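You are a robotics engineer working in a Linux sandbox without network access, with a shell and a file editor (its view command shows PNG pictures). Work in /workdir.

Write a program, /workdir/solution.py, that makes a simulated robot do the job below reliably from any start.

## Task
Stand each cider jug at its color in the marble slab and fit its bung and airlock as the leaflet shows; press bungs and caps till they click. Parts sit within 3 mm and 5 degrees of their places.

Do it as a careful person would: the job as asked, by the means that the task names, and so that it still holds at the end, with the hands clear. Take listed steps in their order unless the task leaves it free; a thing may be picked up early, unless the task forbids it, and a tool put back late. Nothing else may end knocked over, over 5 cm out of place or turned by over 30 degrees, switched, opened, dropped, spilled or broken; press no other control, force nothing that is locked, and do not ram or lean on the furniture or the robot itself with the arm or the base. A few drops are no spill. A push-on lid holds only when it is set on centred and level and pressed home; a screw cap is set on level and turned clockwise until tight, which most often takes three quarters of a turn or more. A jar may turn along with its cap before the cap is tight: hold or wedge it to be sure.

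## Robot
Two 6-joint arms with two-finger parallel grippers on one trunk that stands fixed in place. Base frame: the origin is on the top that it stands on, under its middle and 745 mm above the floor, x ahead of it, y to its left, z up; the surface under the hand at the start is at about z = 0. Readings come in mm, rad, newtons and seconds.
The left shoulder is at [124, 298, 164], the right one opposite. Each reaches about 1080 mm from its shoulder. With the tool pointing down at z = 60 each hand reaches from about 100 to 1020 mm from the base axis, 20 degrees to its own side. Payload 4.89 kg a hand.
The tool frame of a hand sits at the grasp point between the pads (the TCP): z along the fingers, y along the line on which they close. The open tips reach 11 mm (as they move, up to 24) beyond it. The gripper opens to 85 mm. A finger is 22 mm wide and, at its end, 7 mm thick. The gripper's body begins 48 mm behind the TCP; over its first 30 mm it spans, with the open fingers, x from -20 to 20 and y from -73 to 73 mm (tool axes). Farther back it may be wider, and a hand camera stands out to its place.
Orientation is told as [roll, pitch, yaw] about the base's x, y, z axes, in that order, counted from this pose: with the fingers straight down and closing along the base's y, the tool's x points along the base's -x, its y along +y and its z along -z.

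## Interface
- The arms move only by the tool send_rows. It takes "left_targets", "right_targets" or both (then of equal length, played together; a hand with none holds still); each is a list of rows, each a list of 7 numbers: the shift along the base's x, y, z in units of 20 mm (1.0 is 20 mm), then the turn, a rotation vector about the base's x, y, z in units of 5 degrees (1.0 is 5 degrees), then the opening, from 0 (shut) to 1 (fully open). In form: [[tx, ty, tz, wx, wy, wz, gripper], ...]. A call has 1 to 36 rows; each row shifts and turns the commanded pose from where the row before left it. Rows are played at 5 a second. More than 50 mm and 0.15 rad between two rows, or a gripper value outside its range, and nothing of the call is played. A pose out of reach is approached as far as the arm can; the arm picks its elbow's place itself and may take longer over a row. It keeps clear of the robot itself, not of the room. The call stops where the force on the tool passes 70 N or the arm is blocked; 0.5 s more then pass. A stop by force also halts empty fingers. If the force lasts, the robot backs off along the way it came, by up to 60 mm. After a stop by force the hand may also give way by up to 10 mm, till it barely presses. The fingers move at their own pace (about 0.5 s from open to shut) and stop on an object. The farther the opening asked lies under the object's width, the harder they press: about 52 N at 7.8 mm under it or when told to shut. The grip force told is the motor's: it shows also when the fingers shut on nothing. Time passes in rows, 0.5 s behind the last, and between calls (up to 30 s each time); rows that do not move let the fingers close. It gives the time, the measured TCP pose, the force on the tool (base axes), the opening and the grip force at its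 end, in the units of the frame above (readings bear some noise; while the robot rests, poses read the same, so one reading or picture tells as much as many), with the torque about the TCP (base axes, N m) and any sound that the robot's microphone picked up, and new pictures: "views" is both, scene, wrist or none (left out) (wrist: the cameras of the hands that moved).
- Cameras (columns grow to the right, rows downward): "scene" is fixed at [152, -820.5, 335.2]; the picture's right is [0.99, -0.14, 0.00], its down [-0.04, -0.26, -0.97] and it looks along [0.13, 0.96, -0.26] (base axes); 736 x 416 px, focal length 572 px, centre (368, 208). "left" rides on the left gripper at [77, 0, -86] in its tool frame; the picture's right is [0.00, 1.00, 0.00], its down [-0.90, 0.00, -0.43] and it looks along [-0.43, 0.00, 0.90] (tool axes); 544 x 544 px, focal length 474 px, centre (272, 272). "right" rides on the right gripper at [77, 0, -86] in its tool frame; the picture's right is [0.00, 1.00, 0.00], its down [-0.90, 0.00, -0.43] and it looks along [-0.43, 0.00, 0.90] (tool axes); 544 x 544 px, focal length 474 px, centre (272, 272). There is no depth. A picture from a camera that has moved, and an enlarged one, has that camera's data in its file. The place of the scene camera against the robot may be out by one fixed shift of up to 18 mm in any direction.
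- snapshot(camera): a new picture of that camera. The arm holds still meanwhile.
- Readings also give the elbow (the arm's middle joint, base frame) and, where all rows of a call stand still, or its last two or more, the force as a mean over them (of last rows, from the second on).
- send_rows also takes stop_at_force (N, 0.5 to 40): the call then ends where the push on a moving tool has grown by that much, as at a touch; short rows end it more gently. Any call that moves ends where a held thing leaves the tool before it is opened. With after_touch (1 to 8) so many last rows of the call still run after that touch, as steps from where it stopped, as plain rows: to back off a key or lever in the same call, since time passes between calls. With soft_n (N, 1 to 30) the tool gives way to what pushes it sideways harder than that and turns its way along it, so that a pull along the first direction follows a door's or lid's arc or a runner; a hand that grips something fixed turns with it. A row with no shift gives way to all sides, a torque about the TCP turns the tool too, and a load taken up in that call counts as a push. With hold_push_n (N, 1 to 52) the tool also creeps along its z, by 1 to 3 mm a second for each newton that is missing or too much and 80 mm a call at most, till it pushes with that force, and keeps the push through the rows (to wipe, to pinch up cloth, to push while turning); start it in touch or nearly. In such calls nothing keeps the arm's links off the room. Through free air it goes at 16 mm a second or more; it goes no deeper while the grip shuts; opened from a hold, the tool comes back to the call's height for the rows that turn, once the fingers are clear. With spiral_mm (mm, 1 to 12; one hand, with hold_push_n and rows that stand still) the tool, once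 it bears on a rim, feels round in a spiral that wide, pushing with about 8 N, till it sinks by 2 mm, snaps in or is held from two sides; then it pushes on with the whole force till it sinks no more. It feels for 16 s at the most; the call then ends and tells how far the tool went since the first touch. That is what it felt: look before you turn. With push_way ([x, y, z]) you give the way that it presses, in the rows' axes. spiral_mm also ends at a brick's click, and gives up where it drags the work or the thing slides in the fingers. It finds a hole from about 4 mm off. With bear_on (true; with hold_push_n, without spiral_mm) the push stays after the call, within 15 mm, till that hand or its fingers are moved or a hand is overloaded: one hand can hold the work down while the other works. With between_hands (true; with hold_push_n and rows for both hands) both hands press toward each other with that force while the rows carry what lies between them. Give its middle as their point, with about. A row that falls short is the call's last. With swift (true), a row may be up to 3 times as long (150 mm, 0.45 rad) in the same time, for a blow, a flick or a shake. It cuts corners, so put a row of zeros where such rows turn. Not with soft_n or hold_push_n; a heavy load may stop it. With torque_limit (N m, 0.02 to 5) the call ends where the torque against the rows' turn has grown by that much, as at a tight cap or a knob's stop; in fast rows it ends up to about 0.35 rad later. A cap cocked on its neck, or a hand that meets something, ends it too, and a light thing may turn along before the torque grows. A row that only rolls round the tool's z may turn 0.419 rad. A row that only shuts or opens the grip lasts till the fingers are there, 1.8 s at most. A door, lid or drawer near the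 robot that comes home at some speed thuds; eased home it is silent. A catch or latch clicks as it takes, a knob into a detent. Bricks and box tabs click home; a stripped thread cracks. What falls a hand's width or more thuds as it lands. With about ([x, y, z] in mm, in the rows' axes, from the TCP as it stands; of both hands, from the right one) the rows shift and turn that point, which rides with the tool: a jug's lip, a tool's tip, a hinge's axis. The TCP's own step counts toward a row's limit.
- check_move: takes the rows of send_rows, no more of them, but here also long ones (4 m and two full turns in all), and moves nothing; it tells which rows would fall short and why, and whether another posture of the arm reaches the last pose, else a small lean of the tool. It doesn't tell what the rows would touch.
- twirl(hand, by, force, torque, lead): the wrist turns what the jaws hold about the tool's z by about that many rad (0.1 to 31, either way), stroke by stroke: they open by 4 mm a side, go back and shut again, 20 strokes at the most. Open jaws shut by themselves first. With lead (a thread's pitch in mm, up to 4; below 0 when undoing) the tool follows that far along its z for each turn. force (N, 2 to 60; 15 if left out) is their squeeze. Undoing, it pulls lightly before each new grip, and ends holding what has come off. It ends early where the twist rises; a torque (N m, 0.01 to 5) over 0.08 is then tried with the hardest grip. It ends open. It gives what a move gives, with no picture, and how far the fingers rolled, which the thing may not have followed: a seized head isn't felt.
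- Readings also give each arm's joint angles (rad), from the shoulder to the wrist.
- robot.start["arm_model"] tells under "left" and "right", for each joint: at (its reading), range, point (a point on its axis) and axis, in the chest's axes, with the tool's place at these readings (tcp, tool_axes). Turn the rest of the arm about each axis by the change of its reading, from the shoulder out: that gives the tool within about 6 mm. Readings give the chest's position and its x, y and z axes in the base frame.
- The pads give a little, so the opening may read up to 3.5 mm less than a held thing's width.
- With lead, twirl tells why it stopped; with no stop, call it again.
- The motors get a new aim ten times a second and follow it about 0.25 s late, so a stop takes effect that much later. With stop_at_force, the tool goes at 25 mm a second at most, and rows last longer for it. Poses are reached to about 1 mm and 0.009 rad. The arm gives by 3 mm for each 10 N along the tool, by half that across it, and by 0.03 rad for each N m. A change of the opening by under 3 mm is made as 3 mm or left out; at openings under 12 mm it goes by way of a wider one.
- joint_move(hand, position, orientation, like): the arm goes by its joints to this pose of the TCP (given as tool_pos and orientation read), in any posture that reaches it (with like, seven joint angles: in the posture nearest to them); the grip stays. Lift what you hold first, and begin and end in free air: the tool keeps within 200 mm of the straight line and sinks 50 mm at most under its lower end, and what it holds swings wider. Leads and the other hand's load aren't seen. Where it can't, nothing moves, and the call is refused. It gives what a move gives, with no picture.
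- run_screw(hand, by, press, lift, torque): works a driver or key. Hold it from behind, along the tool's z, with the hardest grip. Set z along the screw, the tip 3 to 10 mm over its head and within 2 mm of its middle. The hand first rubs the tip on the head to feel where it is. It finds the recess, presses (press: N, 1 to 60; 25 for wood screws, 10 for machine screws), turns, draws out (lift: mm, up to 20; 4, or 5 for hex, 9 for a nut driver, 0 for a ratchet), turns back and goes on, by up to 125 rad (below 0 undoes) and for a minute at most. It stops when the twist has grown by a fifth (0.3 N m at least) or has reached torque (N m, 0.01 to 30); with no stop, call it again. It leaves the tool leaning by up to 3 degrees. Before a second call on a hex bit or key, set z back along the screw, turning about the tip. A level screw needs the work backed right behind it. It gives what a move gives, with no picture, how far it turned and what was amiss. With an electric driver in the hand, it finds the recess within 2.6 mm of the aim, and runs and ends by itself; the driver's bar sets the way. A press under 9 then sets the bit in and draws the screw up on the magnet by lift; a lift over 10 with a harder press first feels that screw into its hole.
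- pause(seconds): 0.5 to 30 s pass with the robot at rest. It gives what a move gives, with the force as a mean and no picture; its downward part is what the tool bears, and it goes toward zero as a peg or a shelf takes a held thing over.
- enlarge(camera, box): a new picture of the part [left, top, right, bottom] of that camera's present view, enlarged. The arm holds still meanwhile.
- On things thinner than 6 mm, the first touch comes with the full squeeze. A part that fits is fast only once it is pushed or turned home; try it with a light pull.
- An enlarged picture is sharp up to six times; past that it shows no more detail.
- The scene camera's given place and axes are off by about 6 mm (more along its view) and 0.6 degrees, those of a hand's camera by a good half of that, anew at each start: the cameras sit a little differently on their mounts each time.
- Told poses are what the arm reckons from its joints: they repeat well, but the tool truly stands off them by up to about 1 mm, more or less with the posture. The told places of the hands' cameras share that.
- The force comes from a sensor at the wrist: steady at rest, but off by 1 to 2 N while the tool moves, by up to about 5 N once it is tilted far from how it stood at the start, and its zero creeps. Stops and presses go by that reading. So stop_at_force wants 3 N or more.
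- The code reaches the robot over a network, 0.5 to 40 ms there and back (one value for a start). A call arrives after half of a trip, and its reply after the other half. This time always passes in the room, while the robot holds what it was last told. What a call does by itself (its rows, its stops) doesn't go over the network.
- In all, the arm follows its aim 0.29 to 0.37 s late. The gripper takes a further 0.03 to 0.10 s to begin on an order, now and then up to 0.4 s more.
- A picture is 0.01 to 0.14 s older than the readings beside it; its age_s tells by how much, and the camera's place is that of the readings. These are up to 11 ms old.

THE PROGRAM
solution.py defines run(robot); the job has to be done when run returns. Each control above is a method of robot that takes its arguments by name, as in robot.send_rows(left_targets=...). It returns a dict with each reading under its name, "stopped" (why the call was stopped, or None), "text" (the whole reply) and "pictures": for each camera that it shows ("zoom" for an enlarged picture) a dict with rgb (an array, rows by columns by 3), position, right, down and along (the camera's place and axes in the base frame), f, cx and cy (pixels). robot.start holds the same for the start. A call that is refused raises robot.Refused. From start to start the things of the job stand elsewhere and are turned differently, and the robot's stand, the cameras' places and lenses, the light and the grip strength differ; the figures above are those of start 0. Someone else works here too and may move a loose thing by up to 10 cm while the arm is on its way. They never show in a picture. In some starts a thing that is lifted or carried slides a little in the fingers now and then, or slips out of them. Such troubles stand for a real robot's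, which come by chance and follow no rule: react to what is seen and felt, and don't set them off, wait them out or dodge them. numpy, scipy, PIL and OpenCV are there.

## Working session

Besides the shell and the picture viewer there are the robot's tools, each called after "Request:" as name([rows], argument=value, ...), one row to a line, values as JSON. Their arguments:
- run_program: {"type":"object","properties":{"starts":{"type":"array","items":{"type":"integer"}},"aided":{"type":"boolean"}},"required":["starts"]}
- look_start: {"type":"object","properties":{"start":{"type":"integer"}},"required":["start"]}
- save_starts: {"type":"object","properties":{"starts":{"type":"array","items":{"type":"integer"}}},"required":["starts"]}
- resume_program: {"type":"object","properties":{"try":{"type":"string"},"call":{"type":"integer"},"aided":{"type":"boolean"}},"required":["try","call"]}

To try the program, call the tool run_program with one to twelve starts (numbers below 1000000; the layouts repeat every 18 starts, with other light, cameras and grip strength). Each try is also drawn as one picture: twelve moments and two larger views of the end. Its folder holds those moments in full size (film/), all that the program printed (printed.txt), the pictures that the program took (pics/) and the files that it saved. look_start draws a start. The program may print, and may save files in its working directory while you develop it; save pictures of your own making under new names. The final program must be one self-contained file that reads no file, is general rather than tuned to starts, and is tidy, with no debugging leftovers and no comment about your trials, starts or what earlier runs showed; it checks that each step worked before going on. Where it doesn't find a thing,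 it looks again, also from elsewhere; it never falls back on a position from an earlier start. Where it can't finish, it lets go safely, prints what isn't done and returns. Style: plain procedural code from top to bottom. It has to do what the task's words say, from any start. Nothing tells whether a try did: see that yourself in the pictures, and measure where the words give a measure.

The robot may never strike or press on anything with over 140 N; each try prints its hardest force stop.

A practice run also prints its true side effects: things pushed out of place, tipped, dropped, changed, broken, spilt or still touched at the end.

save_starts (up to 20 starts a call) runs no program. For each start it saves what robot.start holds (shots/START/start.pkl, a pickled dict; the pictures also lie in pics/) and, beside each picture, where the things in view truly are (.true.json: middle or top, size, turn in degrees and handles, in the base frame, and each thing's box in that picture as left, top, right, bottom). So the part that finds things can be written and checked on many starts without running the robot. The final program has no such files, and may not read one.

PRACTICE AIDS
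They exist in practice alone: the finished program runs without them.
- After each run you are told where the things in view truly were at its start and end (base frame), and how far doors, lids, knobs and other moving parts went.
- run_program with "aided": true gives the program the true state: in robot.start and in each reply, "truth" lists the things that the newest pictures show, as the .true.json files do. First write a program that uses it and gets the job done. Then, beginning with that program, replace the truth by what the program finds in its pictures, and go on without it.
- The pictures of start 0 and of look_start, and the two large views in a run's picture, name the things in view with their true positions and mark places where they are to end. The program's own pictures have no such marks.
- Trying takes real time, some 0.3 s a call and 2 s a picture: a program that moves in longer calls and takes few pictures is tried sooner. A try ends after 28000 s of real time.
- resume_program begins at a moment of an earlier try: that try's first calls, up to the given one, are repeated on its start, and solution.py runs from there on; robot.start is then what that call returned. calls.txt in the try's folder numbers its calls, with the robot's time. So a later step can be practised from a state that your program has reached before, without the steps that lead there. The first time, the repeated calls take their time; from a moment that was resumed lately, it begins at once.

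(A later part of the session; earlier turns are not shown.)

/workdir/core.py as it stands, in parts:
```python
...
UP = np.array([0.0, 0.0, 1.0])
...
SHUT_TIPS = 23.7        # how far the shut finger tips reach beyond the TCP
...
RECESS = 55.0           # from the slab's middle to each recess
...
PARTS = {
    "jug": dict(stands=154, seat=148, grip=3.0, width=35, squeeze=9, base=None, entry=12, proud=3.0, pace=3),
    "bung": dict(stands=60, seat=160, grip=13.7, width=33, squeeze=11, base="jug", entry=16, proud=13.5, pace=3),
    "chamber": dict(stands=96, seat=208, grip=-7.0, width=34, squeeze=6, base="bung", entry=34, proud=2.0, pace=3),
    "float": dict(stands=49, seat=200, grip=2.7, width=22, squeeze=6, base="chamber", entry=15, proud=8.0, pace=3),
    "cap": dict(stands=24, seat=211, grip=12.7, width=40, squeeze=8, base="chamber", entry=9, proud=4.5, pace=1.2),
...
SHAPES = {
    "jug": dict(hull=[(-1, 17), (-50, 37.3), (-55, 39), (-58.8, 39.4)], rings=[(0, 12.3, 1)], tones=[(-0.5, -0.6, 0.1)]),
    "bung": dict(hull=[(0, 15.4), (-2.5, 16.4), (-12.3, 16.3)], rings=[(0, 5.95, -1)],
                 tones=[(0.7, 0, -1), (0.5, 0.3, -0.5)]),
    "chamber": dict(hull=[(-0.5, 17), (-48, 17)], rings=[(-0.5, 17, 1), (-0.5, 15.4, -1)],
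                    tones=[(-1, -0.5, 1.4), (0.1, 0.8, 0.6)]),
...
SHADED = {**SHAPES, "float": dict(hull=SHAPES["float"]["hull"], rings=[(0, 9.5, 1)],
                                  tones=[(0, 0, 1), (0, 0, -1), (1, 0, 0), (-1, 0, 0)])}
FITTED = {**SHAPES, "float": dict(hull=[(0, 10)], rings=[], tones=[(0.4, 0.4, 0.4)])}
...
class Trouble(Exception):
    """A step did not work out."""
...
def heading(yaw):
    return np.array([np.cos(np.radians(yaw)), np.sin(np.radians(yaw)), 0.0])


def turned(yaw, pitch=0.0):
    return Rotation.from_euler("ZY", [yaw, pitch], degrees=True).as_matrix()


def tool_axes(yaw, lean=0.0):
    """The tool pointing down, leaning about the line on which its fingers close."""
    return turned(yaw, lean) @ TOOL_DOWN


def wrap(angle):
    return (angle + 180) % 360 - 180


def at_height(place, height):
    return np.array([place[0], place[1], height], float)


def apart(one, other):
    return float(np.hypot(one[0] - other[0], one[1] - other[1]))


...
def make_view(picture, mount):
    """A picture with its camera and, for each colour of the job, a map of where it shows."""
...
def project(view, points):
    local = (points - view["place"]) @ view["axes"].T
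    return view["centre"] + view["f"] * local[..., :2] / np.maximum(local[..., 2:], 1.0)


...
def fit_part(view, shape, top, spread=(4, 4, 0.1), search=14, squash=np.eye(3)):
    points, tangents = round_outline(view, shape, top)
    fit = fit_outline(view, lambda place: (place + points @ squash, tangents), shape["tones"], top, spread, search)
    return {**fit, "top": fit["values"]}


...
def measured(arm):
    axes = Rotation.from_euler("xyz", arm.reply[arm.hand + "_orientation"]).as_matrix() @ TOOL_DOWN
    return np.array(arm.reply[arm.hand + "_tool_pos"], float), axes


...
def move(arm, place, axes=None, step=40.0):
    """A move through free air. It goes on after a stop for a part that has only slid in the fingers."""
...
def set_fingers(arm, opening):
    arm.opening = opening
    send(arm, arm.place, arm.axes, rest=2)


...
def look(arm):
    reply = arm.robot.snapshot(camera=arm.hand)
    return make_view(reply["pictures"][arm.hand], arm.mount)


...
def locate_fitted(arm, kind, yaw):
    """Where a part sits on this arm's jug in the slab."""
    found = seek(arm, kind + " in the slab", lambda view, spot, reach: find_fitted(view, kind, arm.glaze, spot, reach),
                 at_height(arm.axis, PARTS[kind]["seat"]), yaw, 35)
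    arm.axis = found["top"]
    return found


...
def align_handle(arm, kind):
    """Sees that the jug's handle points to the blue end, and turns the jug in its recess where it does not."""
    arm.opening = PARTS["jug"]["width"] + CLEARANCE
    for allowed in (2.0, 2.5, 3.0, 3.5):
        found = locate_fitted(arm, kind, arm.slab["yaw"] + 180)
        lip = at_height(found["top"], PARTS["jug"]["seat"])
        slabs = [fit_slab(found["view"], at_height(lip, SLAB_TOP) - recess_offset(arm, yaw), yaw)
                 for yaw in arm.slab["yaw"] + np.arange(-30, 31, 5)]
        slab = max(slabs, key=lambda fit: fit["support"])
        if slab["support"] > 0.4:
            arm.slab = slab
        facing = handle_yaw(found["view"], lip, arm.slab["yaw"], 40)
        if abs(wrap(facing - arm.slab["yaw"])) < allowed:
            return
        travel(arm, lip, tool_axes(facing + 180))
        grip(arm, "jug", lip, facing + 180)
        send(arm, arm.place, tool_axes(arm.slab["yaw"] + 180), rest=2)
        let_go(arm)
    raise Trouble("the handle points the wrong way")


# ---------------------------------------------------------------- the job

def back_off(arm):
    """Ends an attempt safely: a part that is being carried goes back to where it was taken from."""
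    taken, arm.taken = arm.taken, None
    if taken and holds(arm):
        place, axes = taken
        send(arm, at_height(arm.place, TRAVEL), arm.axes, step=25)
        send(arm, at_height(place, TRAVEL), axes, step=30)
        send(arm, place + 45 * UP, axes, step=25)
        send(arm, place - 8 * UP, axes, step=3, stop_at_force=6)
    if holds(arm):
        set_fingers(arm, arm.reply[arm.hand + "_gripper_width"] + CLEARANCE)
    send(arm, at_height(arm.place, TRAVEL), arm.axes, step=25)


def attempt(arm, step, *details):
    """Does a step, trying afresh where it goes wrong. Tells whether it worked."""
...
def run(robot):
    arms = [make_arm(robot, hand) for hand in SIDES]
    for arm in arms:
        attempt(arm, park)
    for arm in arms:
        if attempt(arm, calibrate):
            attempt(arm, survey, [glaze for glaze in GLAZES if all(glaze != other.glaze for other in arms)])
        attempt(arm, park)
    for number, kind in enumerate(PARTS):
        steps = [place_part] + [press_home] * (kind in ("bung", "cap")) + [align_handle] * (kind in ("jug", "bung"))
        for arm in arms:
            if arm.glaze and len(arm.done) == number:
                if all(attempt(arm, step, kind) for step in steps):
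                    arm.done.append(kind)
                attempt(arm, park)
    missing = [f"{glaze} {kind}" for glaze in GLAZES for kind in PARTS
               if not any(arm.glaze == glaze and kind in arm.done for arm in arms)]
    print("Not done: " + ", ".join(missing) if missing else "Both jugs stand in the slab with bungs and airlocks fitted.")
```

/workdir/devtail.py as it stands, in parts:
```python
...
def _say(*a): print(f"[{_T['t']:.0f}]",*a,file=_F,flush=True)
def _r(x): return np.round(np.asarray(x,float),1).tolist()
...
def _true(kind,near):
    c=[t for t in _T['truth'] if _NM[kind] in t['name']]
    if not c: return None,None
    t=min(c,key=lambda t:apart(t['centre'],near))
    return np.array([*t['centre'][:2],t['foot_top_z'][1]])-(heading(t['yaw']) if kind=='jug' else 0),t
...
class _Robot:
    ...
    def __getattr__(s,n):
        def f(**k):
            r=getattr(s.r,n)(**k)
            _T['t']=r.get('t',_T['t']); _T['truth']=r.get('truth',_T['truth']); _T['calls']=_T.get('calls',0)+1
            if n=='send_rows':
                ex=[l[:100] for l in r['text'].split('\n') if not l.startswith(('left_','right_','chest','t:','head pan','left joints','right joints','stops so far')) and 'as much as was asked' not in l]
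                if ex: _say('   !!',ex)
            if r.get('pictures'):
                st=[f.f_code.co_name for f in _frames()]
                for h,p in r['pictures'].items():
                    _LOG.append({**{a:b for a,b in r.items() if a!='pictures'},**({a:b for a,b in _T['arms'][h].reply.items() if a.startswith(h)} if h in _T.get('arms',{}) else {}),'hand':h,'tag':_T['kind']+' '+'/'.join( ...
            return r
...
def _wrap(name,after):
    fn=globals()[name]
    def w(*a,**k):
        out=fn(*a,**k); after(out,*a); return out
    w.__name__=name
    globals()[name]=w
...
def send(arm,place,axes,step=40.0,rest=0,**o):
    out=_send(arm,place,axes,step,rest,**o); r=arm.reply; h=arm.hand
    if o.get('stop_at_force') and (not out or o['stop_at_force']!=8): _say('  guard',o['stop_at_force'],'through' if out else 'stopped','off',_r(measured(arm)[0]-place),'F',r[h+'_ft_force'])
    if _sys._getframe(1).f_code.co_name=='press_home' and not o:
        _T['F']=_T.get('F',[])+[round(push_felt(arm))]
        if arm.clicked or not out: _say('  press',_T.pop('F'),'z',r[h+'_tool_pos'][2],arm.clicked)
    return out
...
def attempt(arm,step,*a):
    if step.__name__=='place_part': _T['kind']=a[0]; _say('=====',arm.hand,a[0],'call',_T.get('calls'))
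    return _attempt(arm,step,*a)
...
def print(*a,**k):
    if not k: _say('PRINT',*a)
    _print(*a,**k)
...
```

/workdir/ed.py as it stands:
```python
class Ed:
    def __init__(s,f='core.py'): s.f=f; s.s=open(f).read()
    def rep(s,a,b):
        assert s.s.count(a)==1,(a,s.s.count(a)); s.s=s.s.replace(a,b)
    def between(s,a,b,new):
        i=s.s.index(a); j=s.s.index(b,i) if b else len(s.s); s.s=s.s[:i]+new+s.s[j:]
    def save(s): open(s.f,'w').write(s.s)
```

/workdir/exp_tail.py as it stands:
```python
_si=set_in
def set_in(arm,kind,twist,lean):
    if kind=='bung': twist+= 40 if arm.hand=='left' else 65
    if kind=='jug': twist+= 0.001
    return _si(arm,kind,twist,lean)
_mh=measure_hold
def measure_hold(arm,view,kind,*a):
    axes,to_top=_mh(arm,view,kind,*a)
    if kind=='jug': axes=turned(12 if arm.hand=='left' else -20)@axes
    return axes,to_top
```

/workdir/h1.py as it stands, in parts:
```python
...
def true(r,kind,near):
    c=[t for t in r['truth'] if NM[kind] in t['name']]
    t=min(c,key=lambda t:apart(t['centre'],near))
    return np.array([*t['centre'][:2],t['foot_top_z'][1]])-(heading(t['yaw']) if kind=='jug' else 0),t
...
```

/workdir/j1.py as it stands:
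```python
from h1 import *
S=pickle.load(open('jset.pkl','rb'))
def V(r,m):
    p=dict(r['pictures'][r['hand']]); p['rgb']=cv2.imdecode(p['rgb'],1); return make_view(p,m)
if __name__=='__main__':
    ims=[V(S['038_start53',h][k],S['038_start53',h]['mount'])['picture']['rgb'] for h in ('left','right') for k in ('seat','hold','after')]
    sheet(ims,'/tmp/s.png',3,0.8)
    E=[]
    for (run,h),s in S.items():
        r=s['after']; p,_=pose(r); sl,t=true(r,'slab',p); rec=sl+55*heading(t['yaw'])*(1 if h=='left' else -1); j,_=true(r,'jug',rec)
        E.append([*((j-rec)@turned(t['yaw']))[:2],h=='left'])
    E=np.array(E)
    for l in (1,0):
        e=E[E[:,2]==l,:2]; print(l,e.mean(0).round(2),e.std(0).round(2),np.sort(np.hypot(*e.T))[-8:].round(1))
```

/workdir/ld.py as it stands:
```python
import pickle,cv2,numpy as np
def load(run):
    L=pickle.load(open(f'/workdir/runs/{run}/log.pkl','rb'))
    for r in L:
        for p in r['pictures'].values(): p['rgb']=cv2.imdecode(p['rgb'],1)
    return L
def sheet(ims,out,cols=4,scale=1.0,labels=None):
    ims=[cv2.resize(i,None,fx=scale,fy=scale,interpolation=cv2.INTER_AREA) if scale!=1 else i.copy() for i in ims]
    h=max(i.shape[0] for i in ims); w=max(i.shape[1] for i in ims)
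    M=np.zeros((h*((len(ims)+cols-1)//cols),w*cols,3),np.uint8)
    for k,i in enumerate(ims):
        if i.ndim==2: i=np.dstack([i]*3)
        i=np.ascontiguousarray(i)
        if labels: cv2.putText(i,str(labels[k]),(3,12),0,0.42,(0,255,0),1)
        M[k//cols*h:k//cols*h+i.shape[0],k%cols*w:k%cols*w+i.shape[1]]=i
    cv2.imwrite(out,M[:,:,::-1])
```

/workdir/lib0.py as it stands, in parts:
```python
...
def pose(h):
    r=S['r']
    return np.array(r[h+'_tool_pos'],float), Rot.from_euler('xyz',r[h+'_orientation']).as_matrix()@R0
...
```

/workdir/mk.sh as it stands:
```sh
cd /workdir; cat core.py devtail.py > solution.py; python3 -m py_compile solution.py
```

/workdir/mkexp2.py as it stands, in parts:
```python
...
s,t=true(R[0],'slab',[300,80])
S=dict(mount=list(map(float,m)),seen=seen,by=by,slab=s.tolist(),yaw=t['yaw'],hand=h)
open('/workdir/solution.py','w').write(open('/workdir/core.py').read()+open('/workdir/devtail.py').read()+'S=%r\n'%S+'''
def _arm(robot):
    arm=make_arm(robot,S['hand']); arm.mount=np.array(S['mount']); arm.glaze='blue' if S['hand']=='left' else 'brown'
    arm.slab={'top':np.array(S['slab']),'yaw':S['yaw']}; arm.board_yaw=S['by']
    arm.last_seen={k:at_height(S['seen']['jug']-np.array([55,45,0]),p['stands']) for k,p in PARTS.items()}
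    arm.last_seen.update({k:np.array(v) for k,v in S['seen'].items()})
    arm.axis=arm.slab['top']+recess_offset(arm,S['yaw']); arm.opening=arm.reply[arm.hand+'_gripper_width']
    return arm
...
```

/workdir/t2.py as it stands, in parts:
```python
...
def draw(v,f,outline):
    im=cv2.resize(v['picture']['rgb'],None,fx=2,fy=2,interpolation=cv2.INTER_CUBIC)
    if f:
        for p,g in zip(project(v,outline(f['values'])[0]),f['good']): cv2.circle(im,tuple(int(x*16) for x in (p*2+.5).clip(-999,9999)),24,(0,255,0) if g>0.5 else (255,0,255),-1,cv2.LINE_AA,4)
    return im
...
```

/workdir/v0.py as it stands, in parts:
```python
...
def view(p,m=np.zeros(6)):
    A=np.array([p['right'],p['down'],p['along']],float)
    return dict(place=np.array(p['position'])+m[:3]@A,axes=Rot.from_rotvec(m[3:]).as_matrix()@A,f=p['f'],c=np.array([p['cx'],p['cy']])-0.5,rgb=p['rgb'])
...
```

View /workdir/start0/pics/000_scene.png

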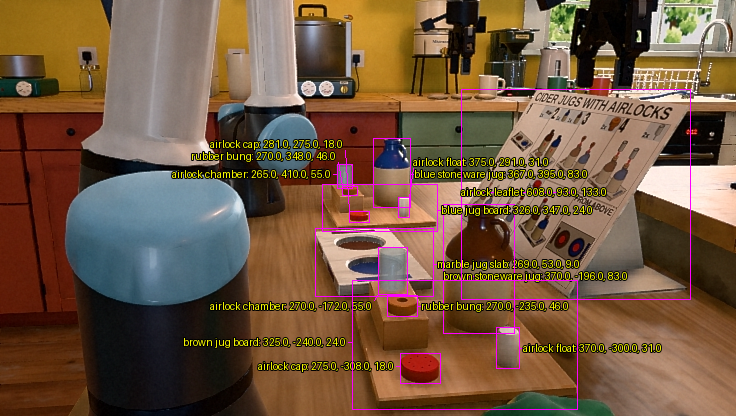

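```bash
cd /workdir; cat > /tmp/e.py <<'E'
import sys; sys.path.insert(0,'/workdir')
from ed import Ed
e=Ed()
e.rep('RECESS = 55.0 ','RECESS = 55.7 ')
e.rep('squeeze=9, base=None,','squeeze=9, base="recess",')
e.rep('''    "jug": dict(hull=[(-1, 17)''','''    "recess": dict(hull=[(0, 41.3)], rings=[], tones=[(-0.3, -0.7, 0)]),
    "jug": dict(hull=[(-1, 17)''')
e.rep('''        if part["base"]:
            base = fit_part(view, SHAPES[part["base"]], arm.axis, search=6)
            if base["support"] > 0.35 and apart(base["top"], seat) < 2:
                seat = at_height(base["top"], seat[2])
''','''        base = fit_part(view, SHAPES[part["base"]], arm.axis, search=6)
        support, shift = (0.25, 3.5) if kind == "jug" else (0.35, 2.0)
        if base["support"] > support and apart(base["top"], seat) < shift:
            seat = at_height(base["top"], seat[2])
''')
e.save()
E
python3 /tmp/e.py; cat > j6.py <<'E'
from j1 import *
import collections
O=pickle.load(open('j2.pkl','rb')); R=collections.defaultdict(list); ims=[]
for (run,h),o in O.items():
    s=S[run,h]; sg=1 if h=='left' else -1; v=V(s['hold'],s['mount'])
    A=o['A']; a=A['top']+RECESS*heading(A['yaw'])*sg; he=o['hold']-o['j']; tr=o['sl']+RECESS*heading(o['yaw'])*sg
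    f=fit_part(v,SHAPES['recess'],a,search=6)
    R[h].append([*((f['top']-tr-he)@turned(o['yaw']))[:2],f['support'],apart(f['top'],a)])
for k,v in sorted(R.items()):
    v=np.array(v); print(k,len(v),v.mean(0).round(2),v.std(0).round(2),np.sort(np.hypot(*v.T[:2]))[[0,-3,-2,-1]].round(2),v[:,2].min().round(2),v[:,3].max())
E
python3 j6.py; cat > fl.py <<'E'
# float offset from its chamber: after the drop, at the last sighting
import glob,pickle,sys,numpy as np
from core import apart
A=[]
for d in sorted(sum([glob.glob('runs/'+a) for a in sys.argv[1:]],[])):
    L=pickle.load(open(d+'/log.pkl','rb'))
    for h in ('left','right'):
        o=[]; ref=None
        for r in L:
            if r['hand']==h and r['tag']=='float check_fitted': ref=ref if ref is not None else np.array(r[h+'_tool_pos'])
            if ref is None: continue
            F=[t for t in r['truth'] if 'float' in t['name'] and t['centre'][2]>170 and apart(t['centre'],ref)<60]; C=[t for t in r['truth'] if 'chamber' in t['name'] and apart(t['centre'],ref)<60]
            if F and C:
                e=tuple(int(x) for x in np.subtract(F[0]['centre'],C[0]['centre'])[:2])
                if not o or o[-1][1]!=e: o.append((r['tag'][:14],e))
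        if o: print(d[5:],h,o)
E
python3 fl.py '038*' | cut -c1-150; grep -A9 -E "== .* (float|cap)" runs/038_start61/out.txt | grep -E "==|hold|base|guard|float in" | cut -c1-140
```

```text
left 38 [-0.13 -0.05  0.39  0.81] [0.41 0.65 0.02 0.52] [0.16 1.43 1.62 1.77] 0.34 2.6247540837537806
right 37 [-0.47  0.04  0.36  0.57] [0.49 0.68 0.02 0.4 ] [0.18 1.59 1.75 2.21] 0.31 1.98766489755662
038_start52 left [('float check_fi', (0, 0)), ('cap take/locat', (0, -1))]
038_start52 right [('float check_fi', (0, 0))]
038_start53 left [('float check_fi', (0, -1)), ('cap take/locat', (0, 0))]
038_start53 right [('float check_fi', (0, 1))]
038_start54 left [('float check_fi', (1, -2)), ('cap take/locat', (2, -1))]
038_start54 right [('float check_fi', (1, 0))]
038_start55 left [('float check_fi', (0, 0))]
038_start55 right [('float check_fi', (0, 0))]
038_start56 left [('float check_fi', (-1, 3)), ('cap take/locat', (0, 2))]
038_start56 right [('float check_fi', (1, 0))]
038_start57 left [('float check_fi', (1, -1))]
038_start57 right [('float check_fi', (0, -1))]
038_start58 left [('float check_fi', (1, 0))]
038_start58 right [('float check_fi', (0, 0))]
038_start59 left [('float check_fi', (0, 0))]
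038_start60 left [('float check_fi', (0, 1)), ('cap take/locat', (0, 0))]
038_start60 right [('float check_fi', (1, 0))]
038_start61 left [('float check_fi', (-1, 2))]
038_start61 right [('float check_fi', (1, 1))]
038_start62 left [('float check_fi', (0, 0))]
038_start62 right [('float check_fi', (0, 0))]
038_start63 left [('float check_fi', (1, -1)), ('cap take/locat', (1, 0))]
038_start63 right [('float check_fi', (0, 0))]
[285] ===== left float call 256
[306] #56 hold: slide [0.1, 1.0, -0.4] turn [0.0, 0.0, 0.0] sup 0.84 w 22.0 err [-0.2, 0.6, -0.1] tyaw -66.0 tilt 0
[306]   base [-0.3, 0.1, 0.0] s 0.72
[309]   guard 6 through off [0.1, -0.2, 0.0] F [-0.5, -0.4, 0.3]
[313] #57 seek float in the slab [301.6, 53.4, 200.0] sup 0.79 err [0.6, 0.4, 0.0] tyaw -74.0 tilt 0 
[316] ===== right float call 287
[338] #62 hold: slide [-0.2, 0.2, 0.0] turn [0.0, 0.0, 0.0] sup 0.85 w 22.0 err [-0.5, -0.5, -0.1] tyaw -70.0 tilt 0
[338]   base [0.4, 0.0, 0.0] s 0.65
[342]   guard 6 through off [-0.3, -0.2, -0.3] F [0.3, 0.2, 1.1]
[346] #63 seek float in the slab [258.0, 149.7, 200.0] sup 0.81 err [0.0, -1.3, -1.0] tyaw -75.0 tilt 0 
[350] ===== left cap call 318
[371] #68 hold: slide [0.7, 0.8, -0.3] turn [0.0, 0.0, 0.0] sup 0.84 w 39.2 err [0.0, 0.6, -0.5] tyaw -66.0 tilt 0
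[371]   base [-0.2, 0.2, -0.0] s 0.45
[376]   guard 6 stopped off [0.1, 0.4, 5.2] F [-0.2, -0.2, 0.5]
[387]   guard 5 stopped off [0.7, -0.1, 6.6] F [-0.2, -0.6, 1.5]
[396] ===== right cap call 357
[419] #73 hold: slide [0.3, -0.1, 4.8] turn [0.0, 0.0, 0.0] sup 0.88 w 38.9 err [-0.8, -0.9, -0.4] tyaw -66.0 tilt 0
[419]   base [0.3, 0.0, 0.0] s 0.49
[424]   guard 6 stopped off [0.0, -0.2, 6.1] F [0.9, -0.2, 0.7]
[436]   guard 5 stopped off [-0.2, -0.1, 7.3] F [0.7, -0.3, 1.1]
```

```bash
cd /workdir
cat > fset.py <<'E'
import glob,pickle
S=[]
for d in sorted(sum([glob.glob('runs/'+a) for a in ('026*','032*','035*','036*','038*')],[])):
    L=pickle.load(open(d+'/log.pkl','rb'))
    S+=[(d[5:],i,r) for i,r in enumerate(L) if r['tag']=='float check_fitted']
pickle.dump(S,open('fset.pkl','wb')); print(len(S))
E
python3 fset.py; cat > f1.py <<'E'
from j1 import *
F=pickle.load(open('fset.pkl','rb')); E=[]; ims=[]
for run,i,r in F:
    v=V(r,r['mount']); p,ax=pose(r)
    try: c,_=true(r,'chamber',p); fl,_=true(r,'float',c)
    except ValueError: continue
    if apart(c,fl)>8 or apart(c,p)>60: continue
    ch=fit_part(v,SHAPES['chamber'],at_height(c,208)); f=fit_part(v,FITTED['float'],at_height(ch['top'],200))
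    yaw=np.degrees(np.arctan2(-ax[0,1],ax[1,1]))
    d=((f['top']-ch['top'])@turned(yaw))[:2]; t=((fl-c)@turned(yaw))[:2]; E.append([*(d-t),*d,*t,f['support'],ch['support']])
    if np.hypot(*d)>1.7 or np.hypot(*t)>1.9 or np.hypot(*(d-t))>1.4:
        print(run,i,d.round(1),t.round(1),round(f['support'],2),round(ch['support'],2)); ims.append(draw(v,f,3,50))
E=np.array(E); print(len(E),E.mean(0).round(2),E.std(0).round(2),E[:,6:].min(0).round(2)); sheet(ims[:12],'/tmp/s.png',4)
E
python3 f1.py
```

```text
104
026_start20 63 [1.4 1. ] [0.8 0.6] 0.7 0.84
026_start23 57 [1.6 1. ] [ 1.4 -0.2] 0.76 0.86
026_start24 61 [ 3. -0.] [ 2.8 -0.1] 0.81 0.88
026_start34 57 [-1.3 -0.2] [-1.9 -0.5] 0.86 0.94
032_start21 63 [ 1.9 -0. ] [0.8 0.6] 0.83 0.93
032_start42 55 [2. 1.] [ 1.4 -0.1] 0.7 0.83
035_start43 58 [1.4 0. ] [ 0.4 -0.9] 0.84 0.88
035_start50 57 [1.2 1.2] [1.3 0.6] 0.81 0.9
035_start50 63 [1.4 1. ] [0.4 0.9] 0.78 0.9
036_start41 63 [1.4 1.1] [1.6 1.2] 0.82 0.92
038_start53 64 [ 0.6 -0.2] [-0.4  0.9] 0.82 0.84
038_start54 61 [ 2.1 -0. ] [ 2.1 -0.9] 0.89 0.76
038_start54 67 [1.5 1.1] [0.8 0.6] 0.79 0.9
038_start56 57 [-1.3  2.1] [-2.5  1.9] 0.8 0.87
038_start56 63 [1.5 1.5] [0.8 0.6] 0.79 0.89
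038_start61 57 [-1.1  1.7] [-1.6  1.5] 0.78 0.89
038_start63 59 [1.8 0.6] [1.4 0.1] 0.72 0.84
98 [0.59 0.29 0.8  0.44 0.21 0.16 0.79 0.87] [0.39 0.48 0.62 0.52 0.79 0.63 0.04 0.04] [0.7  0.75]
```

View /tmp/s.png

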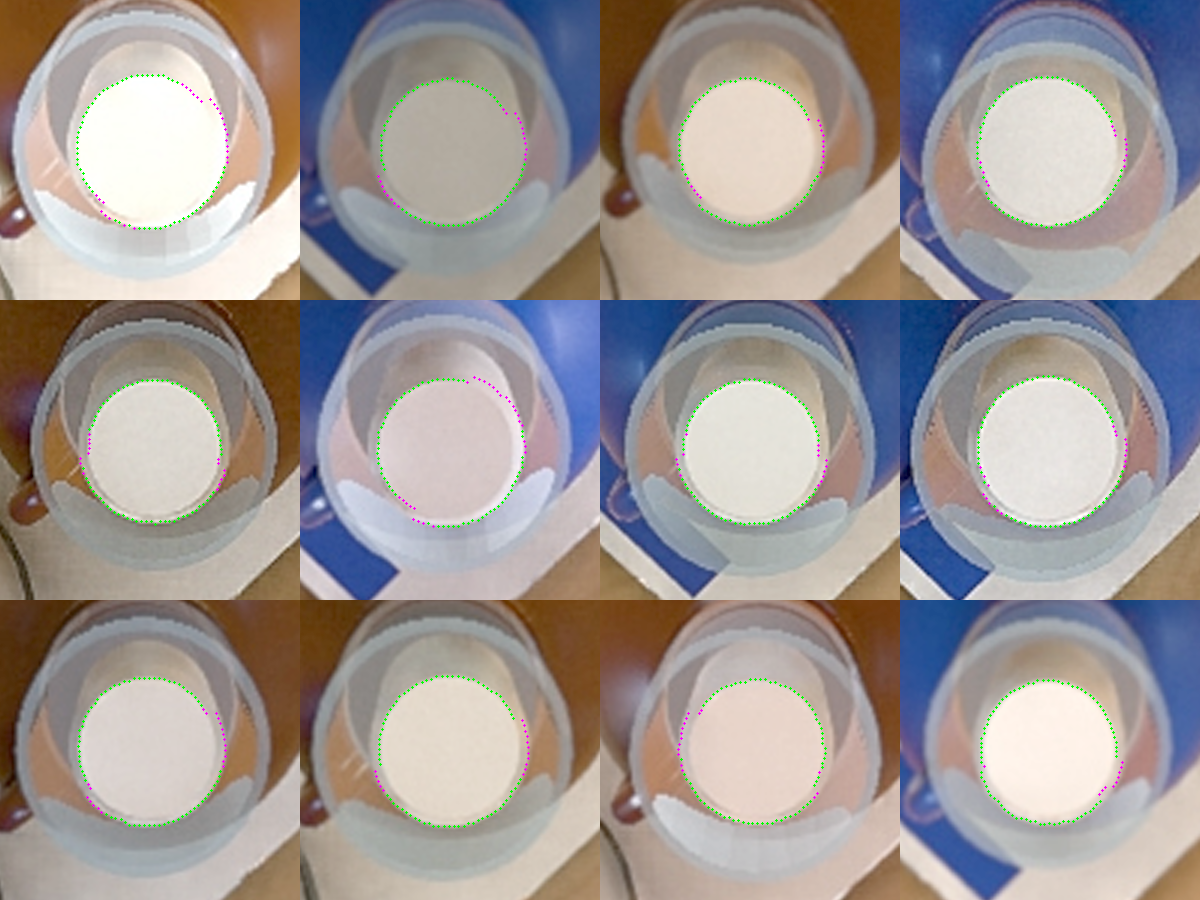

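```bash
cd /workdir; cat > f2.py <<'E'
from j1 import *
F=pickle.load(open('fset.pkl','rb')); D=[]
for run,i,r in F:
    v=V(r,r['mount']); p,ax=pose(r)
    try: c,_=true(r,'chamber',p); fl,_=true(r,'float',c)
    except ValueError: continue
    if apart(c,fl)>8 or apart(c,p)>60: continue
    v.pop('colours'); D.append((v,c,fl,np.degrees(np.arctan2(-ax[0,1],ax[1,1])),fit_part(v,SHAPES['chamber'],at_height(c,208))))
W=[(0.4,0.4,0.4)]; B=[(0.4,0.4,0.4),(-0.4,-0.4,-0.4)]
for nm,sh in {'now':FITTED['float'],'9.5':dict(hull=[(0,9.5)],rings=[],tones=W),'9.5B':dict(hull=[(0,9.5)],rings=[],tones=B),
   '9.7':dict(hull=[(0,9.7)],rings=[],tones=W),'10.3':dict(hull=[(-1,10.3)],rings=[],tones=W),'10z':dict(hull=[(-1,10)],rings=[],tones=W),'11':dict(hull=[(0,9.5),(-2.5,11)],rings=[],tones=[(0,0,1),(-0.7,0,1)]),
   '11r':dict(hull=[(0,9.5),(-2.5,11)],rings=[(0,9.5,1)],tones=B),'11b':dict(hull=[(0,9.5),(-2,11)],rings=[],tones=[(-1,0,1.2)]),'shaded':SHADED['float'],'stand':SHAPES['float']}.items():
    E=[]
    for v,c,fl,yaw,ch in D:
        f=fit_part(v,sh,at_height(ch['top'],200)); E.append([*((f['top']-ch['top']-fl+c)@turned(yaw))[:2],f['support']])
    E=np.array(E); print(nm,E.mean(0).round(2),E.std(0).round(2),np.hypot(*E.T[:2]).max().round(1),E[:,2].min().round(2))
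E=np.array([((ch['top']-c)@turned(yaw))[:2] for v,c,fl,yaw,ch in D]); print('chamber',E.mean(0),E.std(0))
E
python3 f2.py
```

```text
now [0.59 0.29 0.79] [0.39 0.48 0.04] 1.5 0.7
9.5 [0.11 0.04 0.57] [0.58 0.45 0.09] 1.9 0.36
9.5B [0.08 0.02 0.58] [0.55 0.45 0.09] 1.9 0.34
9.7 [0.39 0.17 0.57] [0.45 0.45 0.08] 1.7 0.37
10.3 [0.73 0.41 0.77] [0.41 0.55 0.04] 1.8 0.63
10z [0.77 0.28 0.79] [0.39 0.48 0.04] 1.7 0.68
11 [0.92 0.26 0.5 ] [0.9  0.77 0.13] 2.6 0.3
11r [0.1  0.14 0.62] [0.42 0.55 0.1 ] 2.1 0.3
11b [ 0.55 -0.15  0.35] [1.56 1.05 0.12] 8.6 0.09
shaded [0.07 0.06 0.76] [0.39 0.44 0.06] 1.1 0.57
stand [0.19 0.05 0.7 ] [1.19 0.49 0.11] 7.3 0.3
chamber [0.3912499  0.07143192] [0.63324651 0.64193596]
```

```bash
cd /workdir; cat > /tmp/e.py <<'E'
import sys; sys.path.insert(0,'/workdir')
from ed import Ed
e=Ed()
e.rep('''    raise Trouble("the handle points the wrong way")

''','''    raise Trouble("the handle points the wrong way")


def centre_float(arm, kind):
    """Sees that the float stands in the middle of its chamber, and slides it there under the shut finger tips."""
    for allowed in (1.7, 2.0, 2.3, 2.6, 3.0):
        found = locate_fitted(arm, kind, arm.slab["yaw"] + 45)
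        top = fit_part(found["view"], SHADED[kind], found["top"], search=5)["top"]
        rim = fit_part(found["view"], SHAPES["chamber"], at_height(top, PARTS["chamber"]["seat"]))["top"]
        if apart(rim, top) < allowed:
            return
        touch = at_height((rim + top) / 2, PARTS[kind]["seat"] + SHUT_TIPS)
        move(arm, touch + 20 * UP)
        set_fingers(arm, 0)
        if not send(arm, touch - 4 * UP, arm.axes, 1.2, stop_at_force=3) and arm.place[2] < touch[2] + 3:
            send(arm, arm.place + at_height(rim - top, 0), arm.axes, 0.5, hold_push_n=3)
        move(arm, arm.place + 25 * UP, step=10)
    raise Trouble("it stands off the middle")

''')
e.rep('''        steps = [place_part] + [press_home] * (kind in ("bung", "cap")) + [align_handle] * (kind in ("jug", "bung"))
''','''        steps = [place_part, *finishing.get(kind, [])]
''')
e.rep('''    for number, kind in enumerate(PARTS):
''','''    finishing = {"jug": [align_handle], "bung": [press_home, align_handle], "float": [centre_float], "cap": [press_home]}
    for number, kind in enumerate(PARTS):
''')
e.save()
e=Ed('devtail.py')
e.rep("'press_home','align_handle')","'press_home','align_handle','centre_float')")
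e.s+='''_wrap('apart',lambda o,a,b:_sys._getframe(2).f_code.co_name=='centre_float' and _say('  float off',_r((b-a)[:2]),'true',_r((_true('float',a)[0]-_true('chamber',a)[0])[:2]) if _T['truth'] and _true('float',a)[1] and _true('chamber',a)[1] else ''))
'''
e.save()
E
python3 /tmp/e.py; ./mk.sh; python3 - <<'E'
import pickle
for run in ('038_start56','038_start61'):
    print([(r['hand'],r['call']) for r in pickle.load(open(f'runs/{run}/log.pkl','rb')) if r['tag']=='float check_fitted'])
E
cat > x2.py <<'E'
def _run(robot):
    arm=_arm(robot); _T['kind']='float'
    attempt(arm,centre_float,'float')
    for a in (0,90,200,300):
        found=locate_fitted(arm,'float',arm.slab['yaw']+45)
        rim=fit_part(found["view"], SHAPES["chamber"], at_height(found['top'],208))["top"]
        d=2.8*heading(a); touch=at_height(rim-d/2,200+SHUT_TIPS)
        move(arm,touch+20*UP); set_fingers(arm,0); send(arm,touch-4*UP,arm.axes,1.2,stop_at_force=3)
        send(arm,arm.place+d,arm.axes,0.5,hold_push_n=3); _say('pushed',_r(d),'F',arm.reply['left_ft_force'],arm.reply['stopped'],_r(measured(arm)[0]-touch)); move(arm,arm.place+25*UP,step=10)
        attempt(arm,centre_float,'float')
E
python3 mkexp2.py 038_start56 left x2.py >/dev/null
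```

```text
[('left', 289), ('right', 320)]
[('left', 286), ('right', 317)]
```

Request:
resume_program(try="038_start56", call=289, aided=true)

```text
start 56: the program ran to its end; ended at 443 s after 96 calls; force stops 0; side effects: none; picture: runs/043_start56/film.png
truly, at the start (base frame, mm): marble jug slab middle [270.0, 65.0, 9.0], turned -80.0 degrees; brown stoneware jug middle [375.0, -194.0, 83.0], turned -57.0 degrees; airlock chamber middle [276.0, -166.0, 55.0], turned -92.0 degrees; airlock float middle [370.0, -298.0, 31.0], turned -92.0 degrees; blue stoneware jug middle [362.0, 389.0, 83.0], turned -54.0 degrees; airlock chamber middle [261.0, 410.0, 55.0], turned -89.0 degrees; airlock float middle [364.0, 284.0, 31.0], turned -89.0 degrees; rubber bung middle [273.0, -229.0, 46.0], turned -92.0 degrees; airlock cap middle [275.0, -302.0, 18.0], turned -92.0 degrees; rubber bung middle [263.0, 347.0, 46.0], turned -89.0 degrees; airlock cap middle [269.0, 274.0, 18.0], turned -89.0 degrees; airlock leaflet middle [608.0, -68.0, 133.0], turned -89.0 degrees; blue jug board middle [318.0, 343.0, 24.0], turned -89.0 degrees; brown jug board middle [328.0, -236.0, 24.0], turned -92.0 degrees
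truly, at the end (base frame, mm): marble jug slab middle [270.0, 65.0, 9.0], turned -80.0 degrees; brown stoneware jug middle [260.0, 119.0, 77.0], turned -80.0 degrees; airlock chamber middle [261.0, 119.0, 168.0], turned -80.0 degrees; airlock float middle [370.0, -298.0, 31.0], turned -92.0 degrees; blue stoneware jug middle [279.0, 10.0, 77.0], turned -81.0 degrees; airlock chamber middle [279.0, 11.0, 167.0], turned -79.0 degrees; airlock float middle [279.0, 11.0, 182.0], turned -78.0 degrees; rubber bung middle [260.0, 119.0, 147.0], turned -80.0 degrees; airlock cap middle [275.0, -302.0, 18.0], turned -92.0 degrees; rubber bung middle [279.0, 11.0, 146.0], turned -80.0 degrees; small green t-shirt middle [317.0, -526.0, 32.0], its own corners (two of the hem, then the upper outer ends) [[241.0, -531.0, 2.0], [311.0, -523.0, 1.0], [370.0, -620.0, 1.0], [264.0, -456.0, 1.0]], the middle of its top edge [409.0, -552.0, 2.0], 20% lying open; brown jug board middle [328.0, -236.0, 24.0], turned -92.0 degrees; airlock leaflet middle [608.0, -68.0, 133.0], turned -89.0 degrees
```

```bash
cd /workdir; cut -c1-150 runs/039_start56/out.txt
```

```text
cut: runs/039_start56/out.txt: No such file or directory
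```

```bash
cd /workdir; ls runs | tail -3; cut -c1-150 runs/043_start56/out.txt
```

```text
038_start62
038_start63
043_start56
[330] #0 seek float in the slab [279.7, 13.7, 200.0] sup 0.81 err [1.7, -0.3, 0.0] tyaw -78.0 tilt 0 
[330]   float off [-0.4, 2.6] true [-1.0, 3.0]
[337]   guard 3 stopped off [-0.4, -0.0, 4.2] F [-0.3, 0.0, 0.8]
[343] #1 seek float in the slab [281.0, 10.7, 200.0] sup 0.88 err [2.0, -0.3, 0.0] tyaw -78.0 tilt 0 
[343]   float off [0.5, 0.2] true [0.0, 0.0]
[344] #2 seek float in the slab [280.7, 10.9, 200.0] sup 0.83 err [1.7, -0.1, 0.0] tyaw -78.0 tilt 0 
[351]   guard 3 stopped off [0.5, -0.7, 4.4] F [-0.6, -0.1, 0.5]
[352] pushed [2.8, 0.0, 0.0] F [-1.8, 0.6, 3.4] None [3.0, -0.4, 0.4]
[356] #3 seek float in the slab [283.7, 10.5, 200.0] sup 0.80 err [1.7, -0.5, 0.0] tyaw -78.0 tilt 0 
[356]   float off [3.3, 0.4] true [3.0, 0.0]
[362]   guard 3 stopped off [0.2, -0.4, 4.4] F [-0.9, 0.3, 0.7]
[368] #4 seek float in the slab [282.5, 10.7, 200.0] sup 0.77 err [1.5, -0.3, 0.0] tyaw -78.0 tilt 0 
[368]   float off [1.7, 0.2] true [2.0, 0.0]
[369] #5 seek float in the slab [282.4, 10.8, 200.0] sup 0.78 err [1.4, -0.2, 0.0] tyaw -78.0 tilt 0 
[376]   guard 3 stopped off [-0.1, 0.0, 4.4] F [-0.3, 0.0, -0.1]
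[378] pushed [0.0, 2.8, 0.0] F [-1.0, -1.9, 4.5] None [0.6, 2.2, 0.3]
[381] #6 seek float in the slab [283.3, 12.4, 200.0] sup 0.73 err [2.3, -0.6, -0.0] tyaw -78.0 tilt 0 
[381]   float off [2.2, 2.2] true [2.0, 2.0]
[388]   guard 3 stopped off [0.2, 0.5, 4.6] F [-1.1, 0.0, 0.4]
[393] #7 seek float in the slab [282.4, 11.0, 200.0] sup 0.81 err [1.4, 0.0, 0.0] tyaw -78.0 tilt 0 
[393]   float off [1.7, 0.6] true [2.0, 0.0]
[394] #8 seek float in the slab [282.3, 11.2, 200.0] sup 0.81 err [1.3, 0.2, 0.0] tyaw -78.0 tilt 0 
[401]   guard 3 stopped off [0.5, 0.0, 4.5] F [-0.7, 0.2, 0.2]
[403] pushed [-2.6, -1.0, 0.0] F [1.2, 1.4, 5.1] None [-1.9, -1.1, 0.4]
[406] #9 seek float in the slab [280.8, 10.1, 200.0] sup 0.86 err [1.8, 0.1, 0.0] tyaw -78.0 tilt 0 
[406]   float off [0.1, -0.3] true [0.0, -1.0]
[407] #10 seek float in the slab [280.8, 10.4, 200.0] sup 0.83 err [1.8, 0.4, 0.0] tyaw -78.0 tilt 0 
[414]   guard 3 stopped off [0.5, -0.0, 4.4] F [-0.9, 0.8, 0.8]
[416] pushed [1.4, -2.4, 0.0] F [-0.9, 0.7, 3.5] None [1.5, -2.8, 0.4]
[419] #11 seek float in the slab [282.2, 7.3, 200.0] sup 0.82 err [2.2, -0.7, 0.0] tyaw -78.0 tilt 0 
[419]   float off [0.9, -3.0] true [1.0, -3.0]
[426]   guard 3 stopped off [0.3, -0.1, 4.6] F [-0.6, 0.8, 0.8]
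[431] #12 seek float in the slab [281.7, 8.7, 200.0] sup 0.77 err [1.7, -0.3, 0.0] tyaw -78.0 tilt 0 
[431]   float off [0.8, -2.1] true [1.0, -2.0]
[438]   guard 3 stopped off [-0.3, -0.4, 4.1] F [-0.7, 0.1, 1.3]
[443] #13 seek float in the slab [280.9, 10.4, 200.0] sup 0.82 err [1.9, -0.6, 0.0] tyaw -78.0 tilt 0 
[443]   float off [0.2, 0.2] true [0.0, 0.0]
```

```bash
cd /workdir
cat > by2.py <<'E'
import glob,pickle,sys,numpy as np
from h1 import *
for d in sorted(sum([glob.glob('runs/'+a) for a in sys.argv[1:]],[])):
    L=pickle.load(open(d+'/log.pkl','rb'))
    for h in ('left','right'):
        R=[r for r in L if r['hand']==h]
        tk=[r for r in R if r['tag']=='bung take']; ho=[r for r in R if r['tag']=='bung measure_hold']; al=[r for r in R if r['tag'].startswith('chamber') and 'locate_seat' in r['tag']]
        if not(tk and ho and al): continue
        def rel(r):
            p,ax=pose(r); yaw=np.degrees(np.arctan2(-ax[0,1],ax[1,1])); b,t=true(r,'bung',p); return wrap(t['yaw']-yaw+45+45)%90-45,((b-p)@turned(yaw)).round(1),t
        a,_,_=rel(tk[-1]); b,s,t=rel(ho[-1]); p=pose(al[-1])[0]
        e=true(al[-1],'bung',p); j=true(al[-1],'jug',e[0])[1]; sl=true(al[-1],'slab',p)[1]
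        x=(e[1]['yaw']-j['yaw']+45)%90-45
        if abs(x)>=3 or abs(b-a)>2.5 or abs(s[2]+13.7)>2.2: print(d[5:],h,'take %.0f hold %.0f'%(a,b),s,'| hold-slab',t['yaw']-sl['yaw'],'end-jug',x,'jug-slab',j['yaw']-sl['yaw'])
        else: print('.',end='')
E
python3 by2.py '026*' '032*' '035*' '036*' '038*' 2>&1 | cut -c1-140
```

```text
....026_start20 left take -0 hold -6 [  0.4   0.1 -14.6] | hold-slab -6.0 end-jug -5.0 jug-slab -1.0
..026_start23 right take -0 hold -6 [  0.4   0.  -15.1] | hold-slab -6.0 end-jug -7.0 jug-slab 1.0
..026_start25 left take 0 hold 11 [ -2.    0.2 -15.4] | hold-slab 11.0 end-jug 8.0 jug-slab 1.0
.............035_start39 left take 0 hold 5 [  0.5   0.2 -13.9] | hold-slab 5.0 end-jug 5.0 jug-slab 0.0
035_start39 right take -0 hold -9 [  0.3  -0.1 -13.2] | hold-slab -9.0 end-jug -8.0 jug-slab 0.0
035_start41 left take -0 hold -7 [ -0.   -0.1 -13.7] | hold-slab -7.0 end-jug -7.0 jug-slab 0.0
035_start41 right take -1 hold -8 [ -0.4   0.6 -14. ] | hold-slab -8.0 end-jug -8.0 jug-slab 1.0
035_start43 left take 0 hold 6 [ -2.1   0.2 -15.1] | hold-slab 6.0 end-jug 5.0 jug-slab -1.0
.035_start44 left take -0 hold -22 [ -2.   -0.4 -14.5] | hold-slab 8.0 end-jug 6.0 jug-slab 1.0
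..................................038_start58 right take -0 hold -6 [  0.2  -0.  -13.8] | hold-slab -6.0 end-jug -6.0 jug-slab 1.0
...038_start61 left take -0 hold -7 [ -0.3  -0.2 -14.9] | hold-slab -7.0 end-jug -6.0 jug-slab 0.0
.038_start62 left take -0 hold -8 [ -3.1  -0.1 -15.3] | hold-slab -8.0 end-jug -6.0 jug-slab -1.0
...
```

```bash
cd /workdir; cat > /tmp/c.py <<'E'
import sys; sys.path.insert(0,'/workdir')
from h1 import *
ims=[];lab=[]
for run,h in (('026_start25','left'),('026_start25','right'),('035_start39','right'),('035_start44','left')):
    L=load(run); R=[r for r in L if r['hand']==h]
    for r in ([r for r in R if r['tag'].startswith('bung') and 'locate_seat' in r['tag']][0],[r for r in R if r['tag']=='bung measure_hold'][0]):
        p,ax=pose(r); view=make_view(r['pictures'][h],r['mount']); b,t=true(r,'bung',p); yaw=np.degrees(np.arctan2(-ax[0,1],ax[1,1]))
        x,y=project(view,b).astype(int); im=view['picture']['rgb'][y-110:y+70,x-90:x+90]
        ims.append(cv2.resize(im,None,fx=1.8,fy=1.8,interpolation=cv2.INTER_CUBIC)); lab.append('%s rel %.0f w %.1f'%(run[9:],wrap(t['yaw']-yaw+90)%90-45,r[h+'_gripper_width']))
sheet(ims,'/tmp/s.png',4,1.0,lab)
E
python3 /tmp/c.py; python3 - <<'E'
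import glob,pickle,numpy as np,os
for d in sorted(glob.glob('/workdir/runs/0[01]*')):
    if not os.path.exists(d+'/log.pkl'): continue
    try: L=pickle.load(open(d+'/log.pkl','rb'))
    except Exception: continue
    o=set()
    for r in L[-6:]:
        T=r.get('truth',[]) if isinstance(r,dict) else []
        for c in T:
            if 'airlock cap' in c['name'] and 203<c['centre'][2]<206.5:
                o|={c['yaw']-k['yaw'] for k in T if 'chamber' in k['name'] and abs(k['centre'][1]-c['centre'][1])<4}
    if o: print(d[-11:],o,end='; ')
E
```

```text
/007_start0 {0.0, 1.0}; /012_start1 {0.0}; /012_start2 {0.0}; /012_start5 {1.0}; /012_start6 {0.0}; /015_start4 {0.0, -1.0}; /015_start7 {0.0, -1.0}; /015_start9 {0.0}; /016_start1 {-1.0}; 017_start10 {2.0}; 017_start12 {0.0}; /017_start8 {0.0}; 018_start10 {45.0}; 
```

View /tmp/s.png

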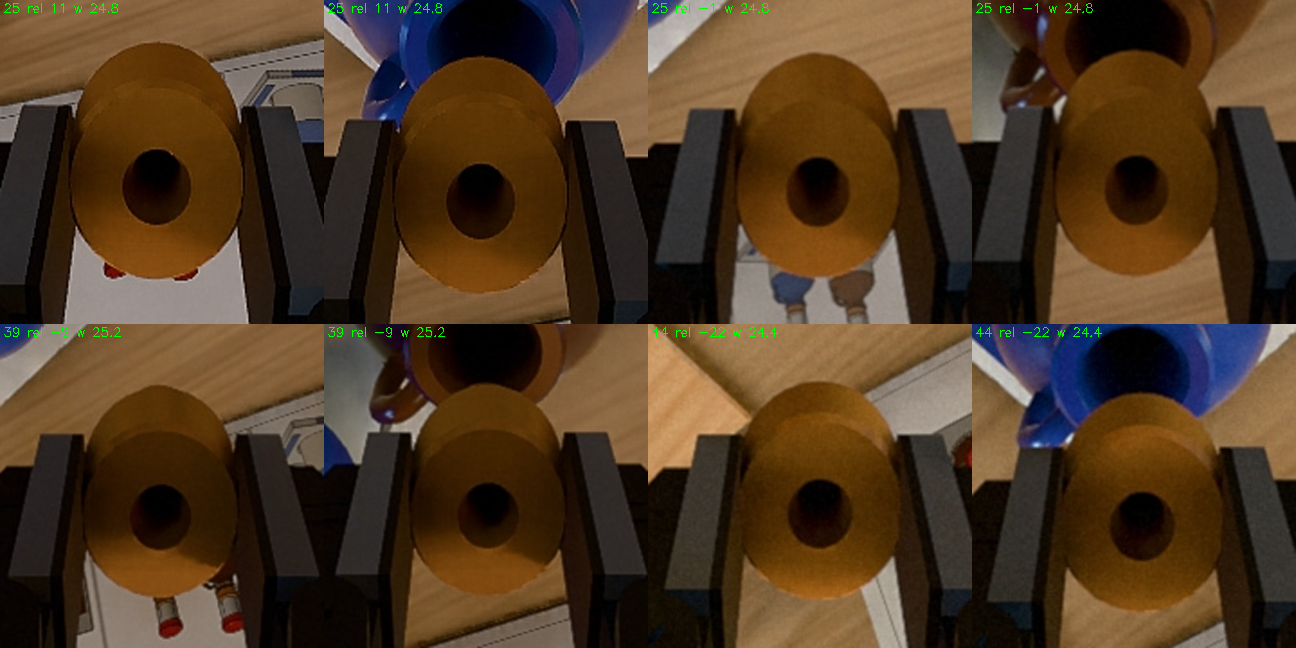

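```bash
cd /workdir
python3 - <<'E'
import pickle
for run in ('038_start58','038_start62','038_start61'):
    print([(r['hand'],r['call']) for r in pickle.load(open(f'runs/{run}/log.pkl','rb')) if r['tag']=='bung measure_hold'])
E
cat > x3.py <<'E'
def _run(robot):
    arm=_arm(robot); arm.opening=22; h=arm.hand
    look(arm); p,ax=measured(arm); yaw=np.degrees(np.arctan2(-ax[0,1],ax[1,1]))
    b,tb=_true('bung',p); j,tj=_true('jug',b); rel=tb['yaw']-tj['yaw']
    seat=at_height(j,160)-(b-p); _say('rel',rel,_r(seat))
    def go(dz,a,**k):
        send(arm,seat+dz*UP,tool_axes(yaw-rel+a),3,**k); r=arm.reply
        return 'z%.1f a%d F%.1f T%.3f w%.1f%s'%(measured(arm)[0][2]-seat[2],a,r[h+'_ft_force'][2],r[h+'_ft_torque'][2],r[h+'_gripper_width'],' SNAP'*arm.clicked)
    _say(go(25,32,rest=2))
    _say(*[go(z,32,rest=2) for z in (18,15,12,9)],sep=' | ') if 0 else _say(' | '.join(go(z,32,rest=2) for z in (18,15,12,9)))
    _say(' | '.join(go(9,a,rest=2) for a in range(30,8,-2)))
    look(arm); _say(_true('bung',p)[1],_true('jug',b)[1])
    _say(' | '.join(go(z,10,rest=2) for z in (8,7,8,9,10,11,12,14,16,18,22)))
    look(arm); _say(_true('bung',p)[1],_true('jug',b)[1])
E
python3 mkexp2.py 038_start58 right x3.py >/dev/null
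```

```text
[('left', 136), ('right', 176)]
[('left', 132), ('right', 174)]
[('left', 138), ('right', 179)]
```

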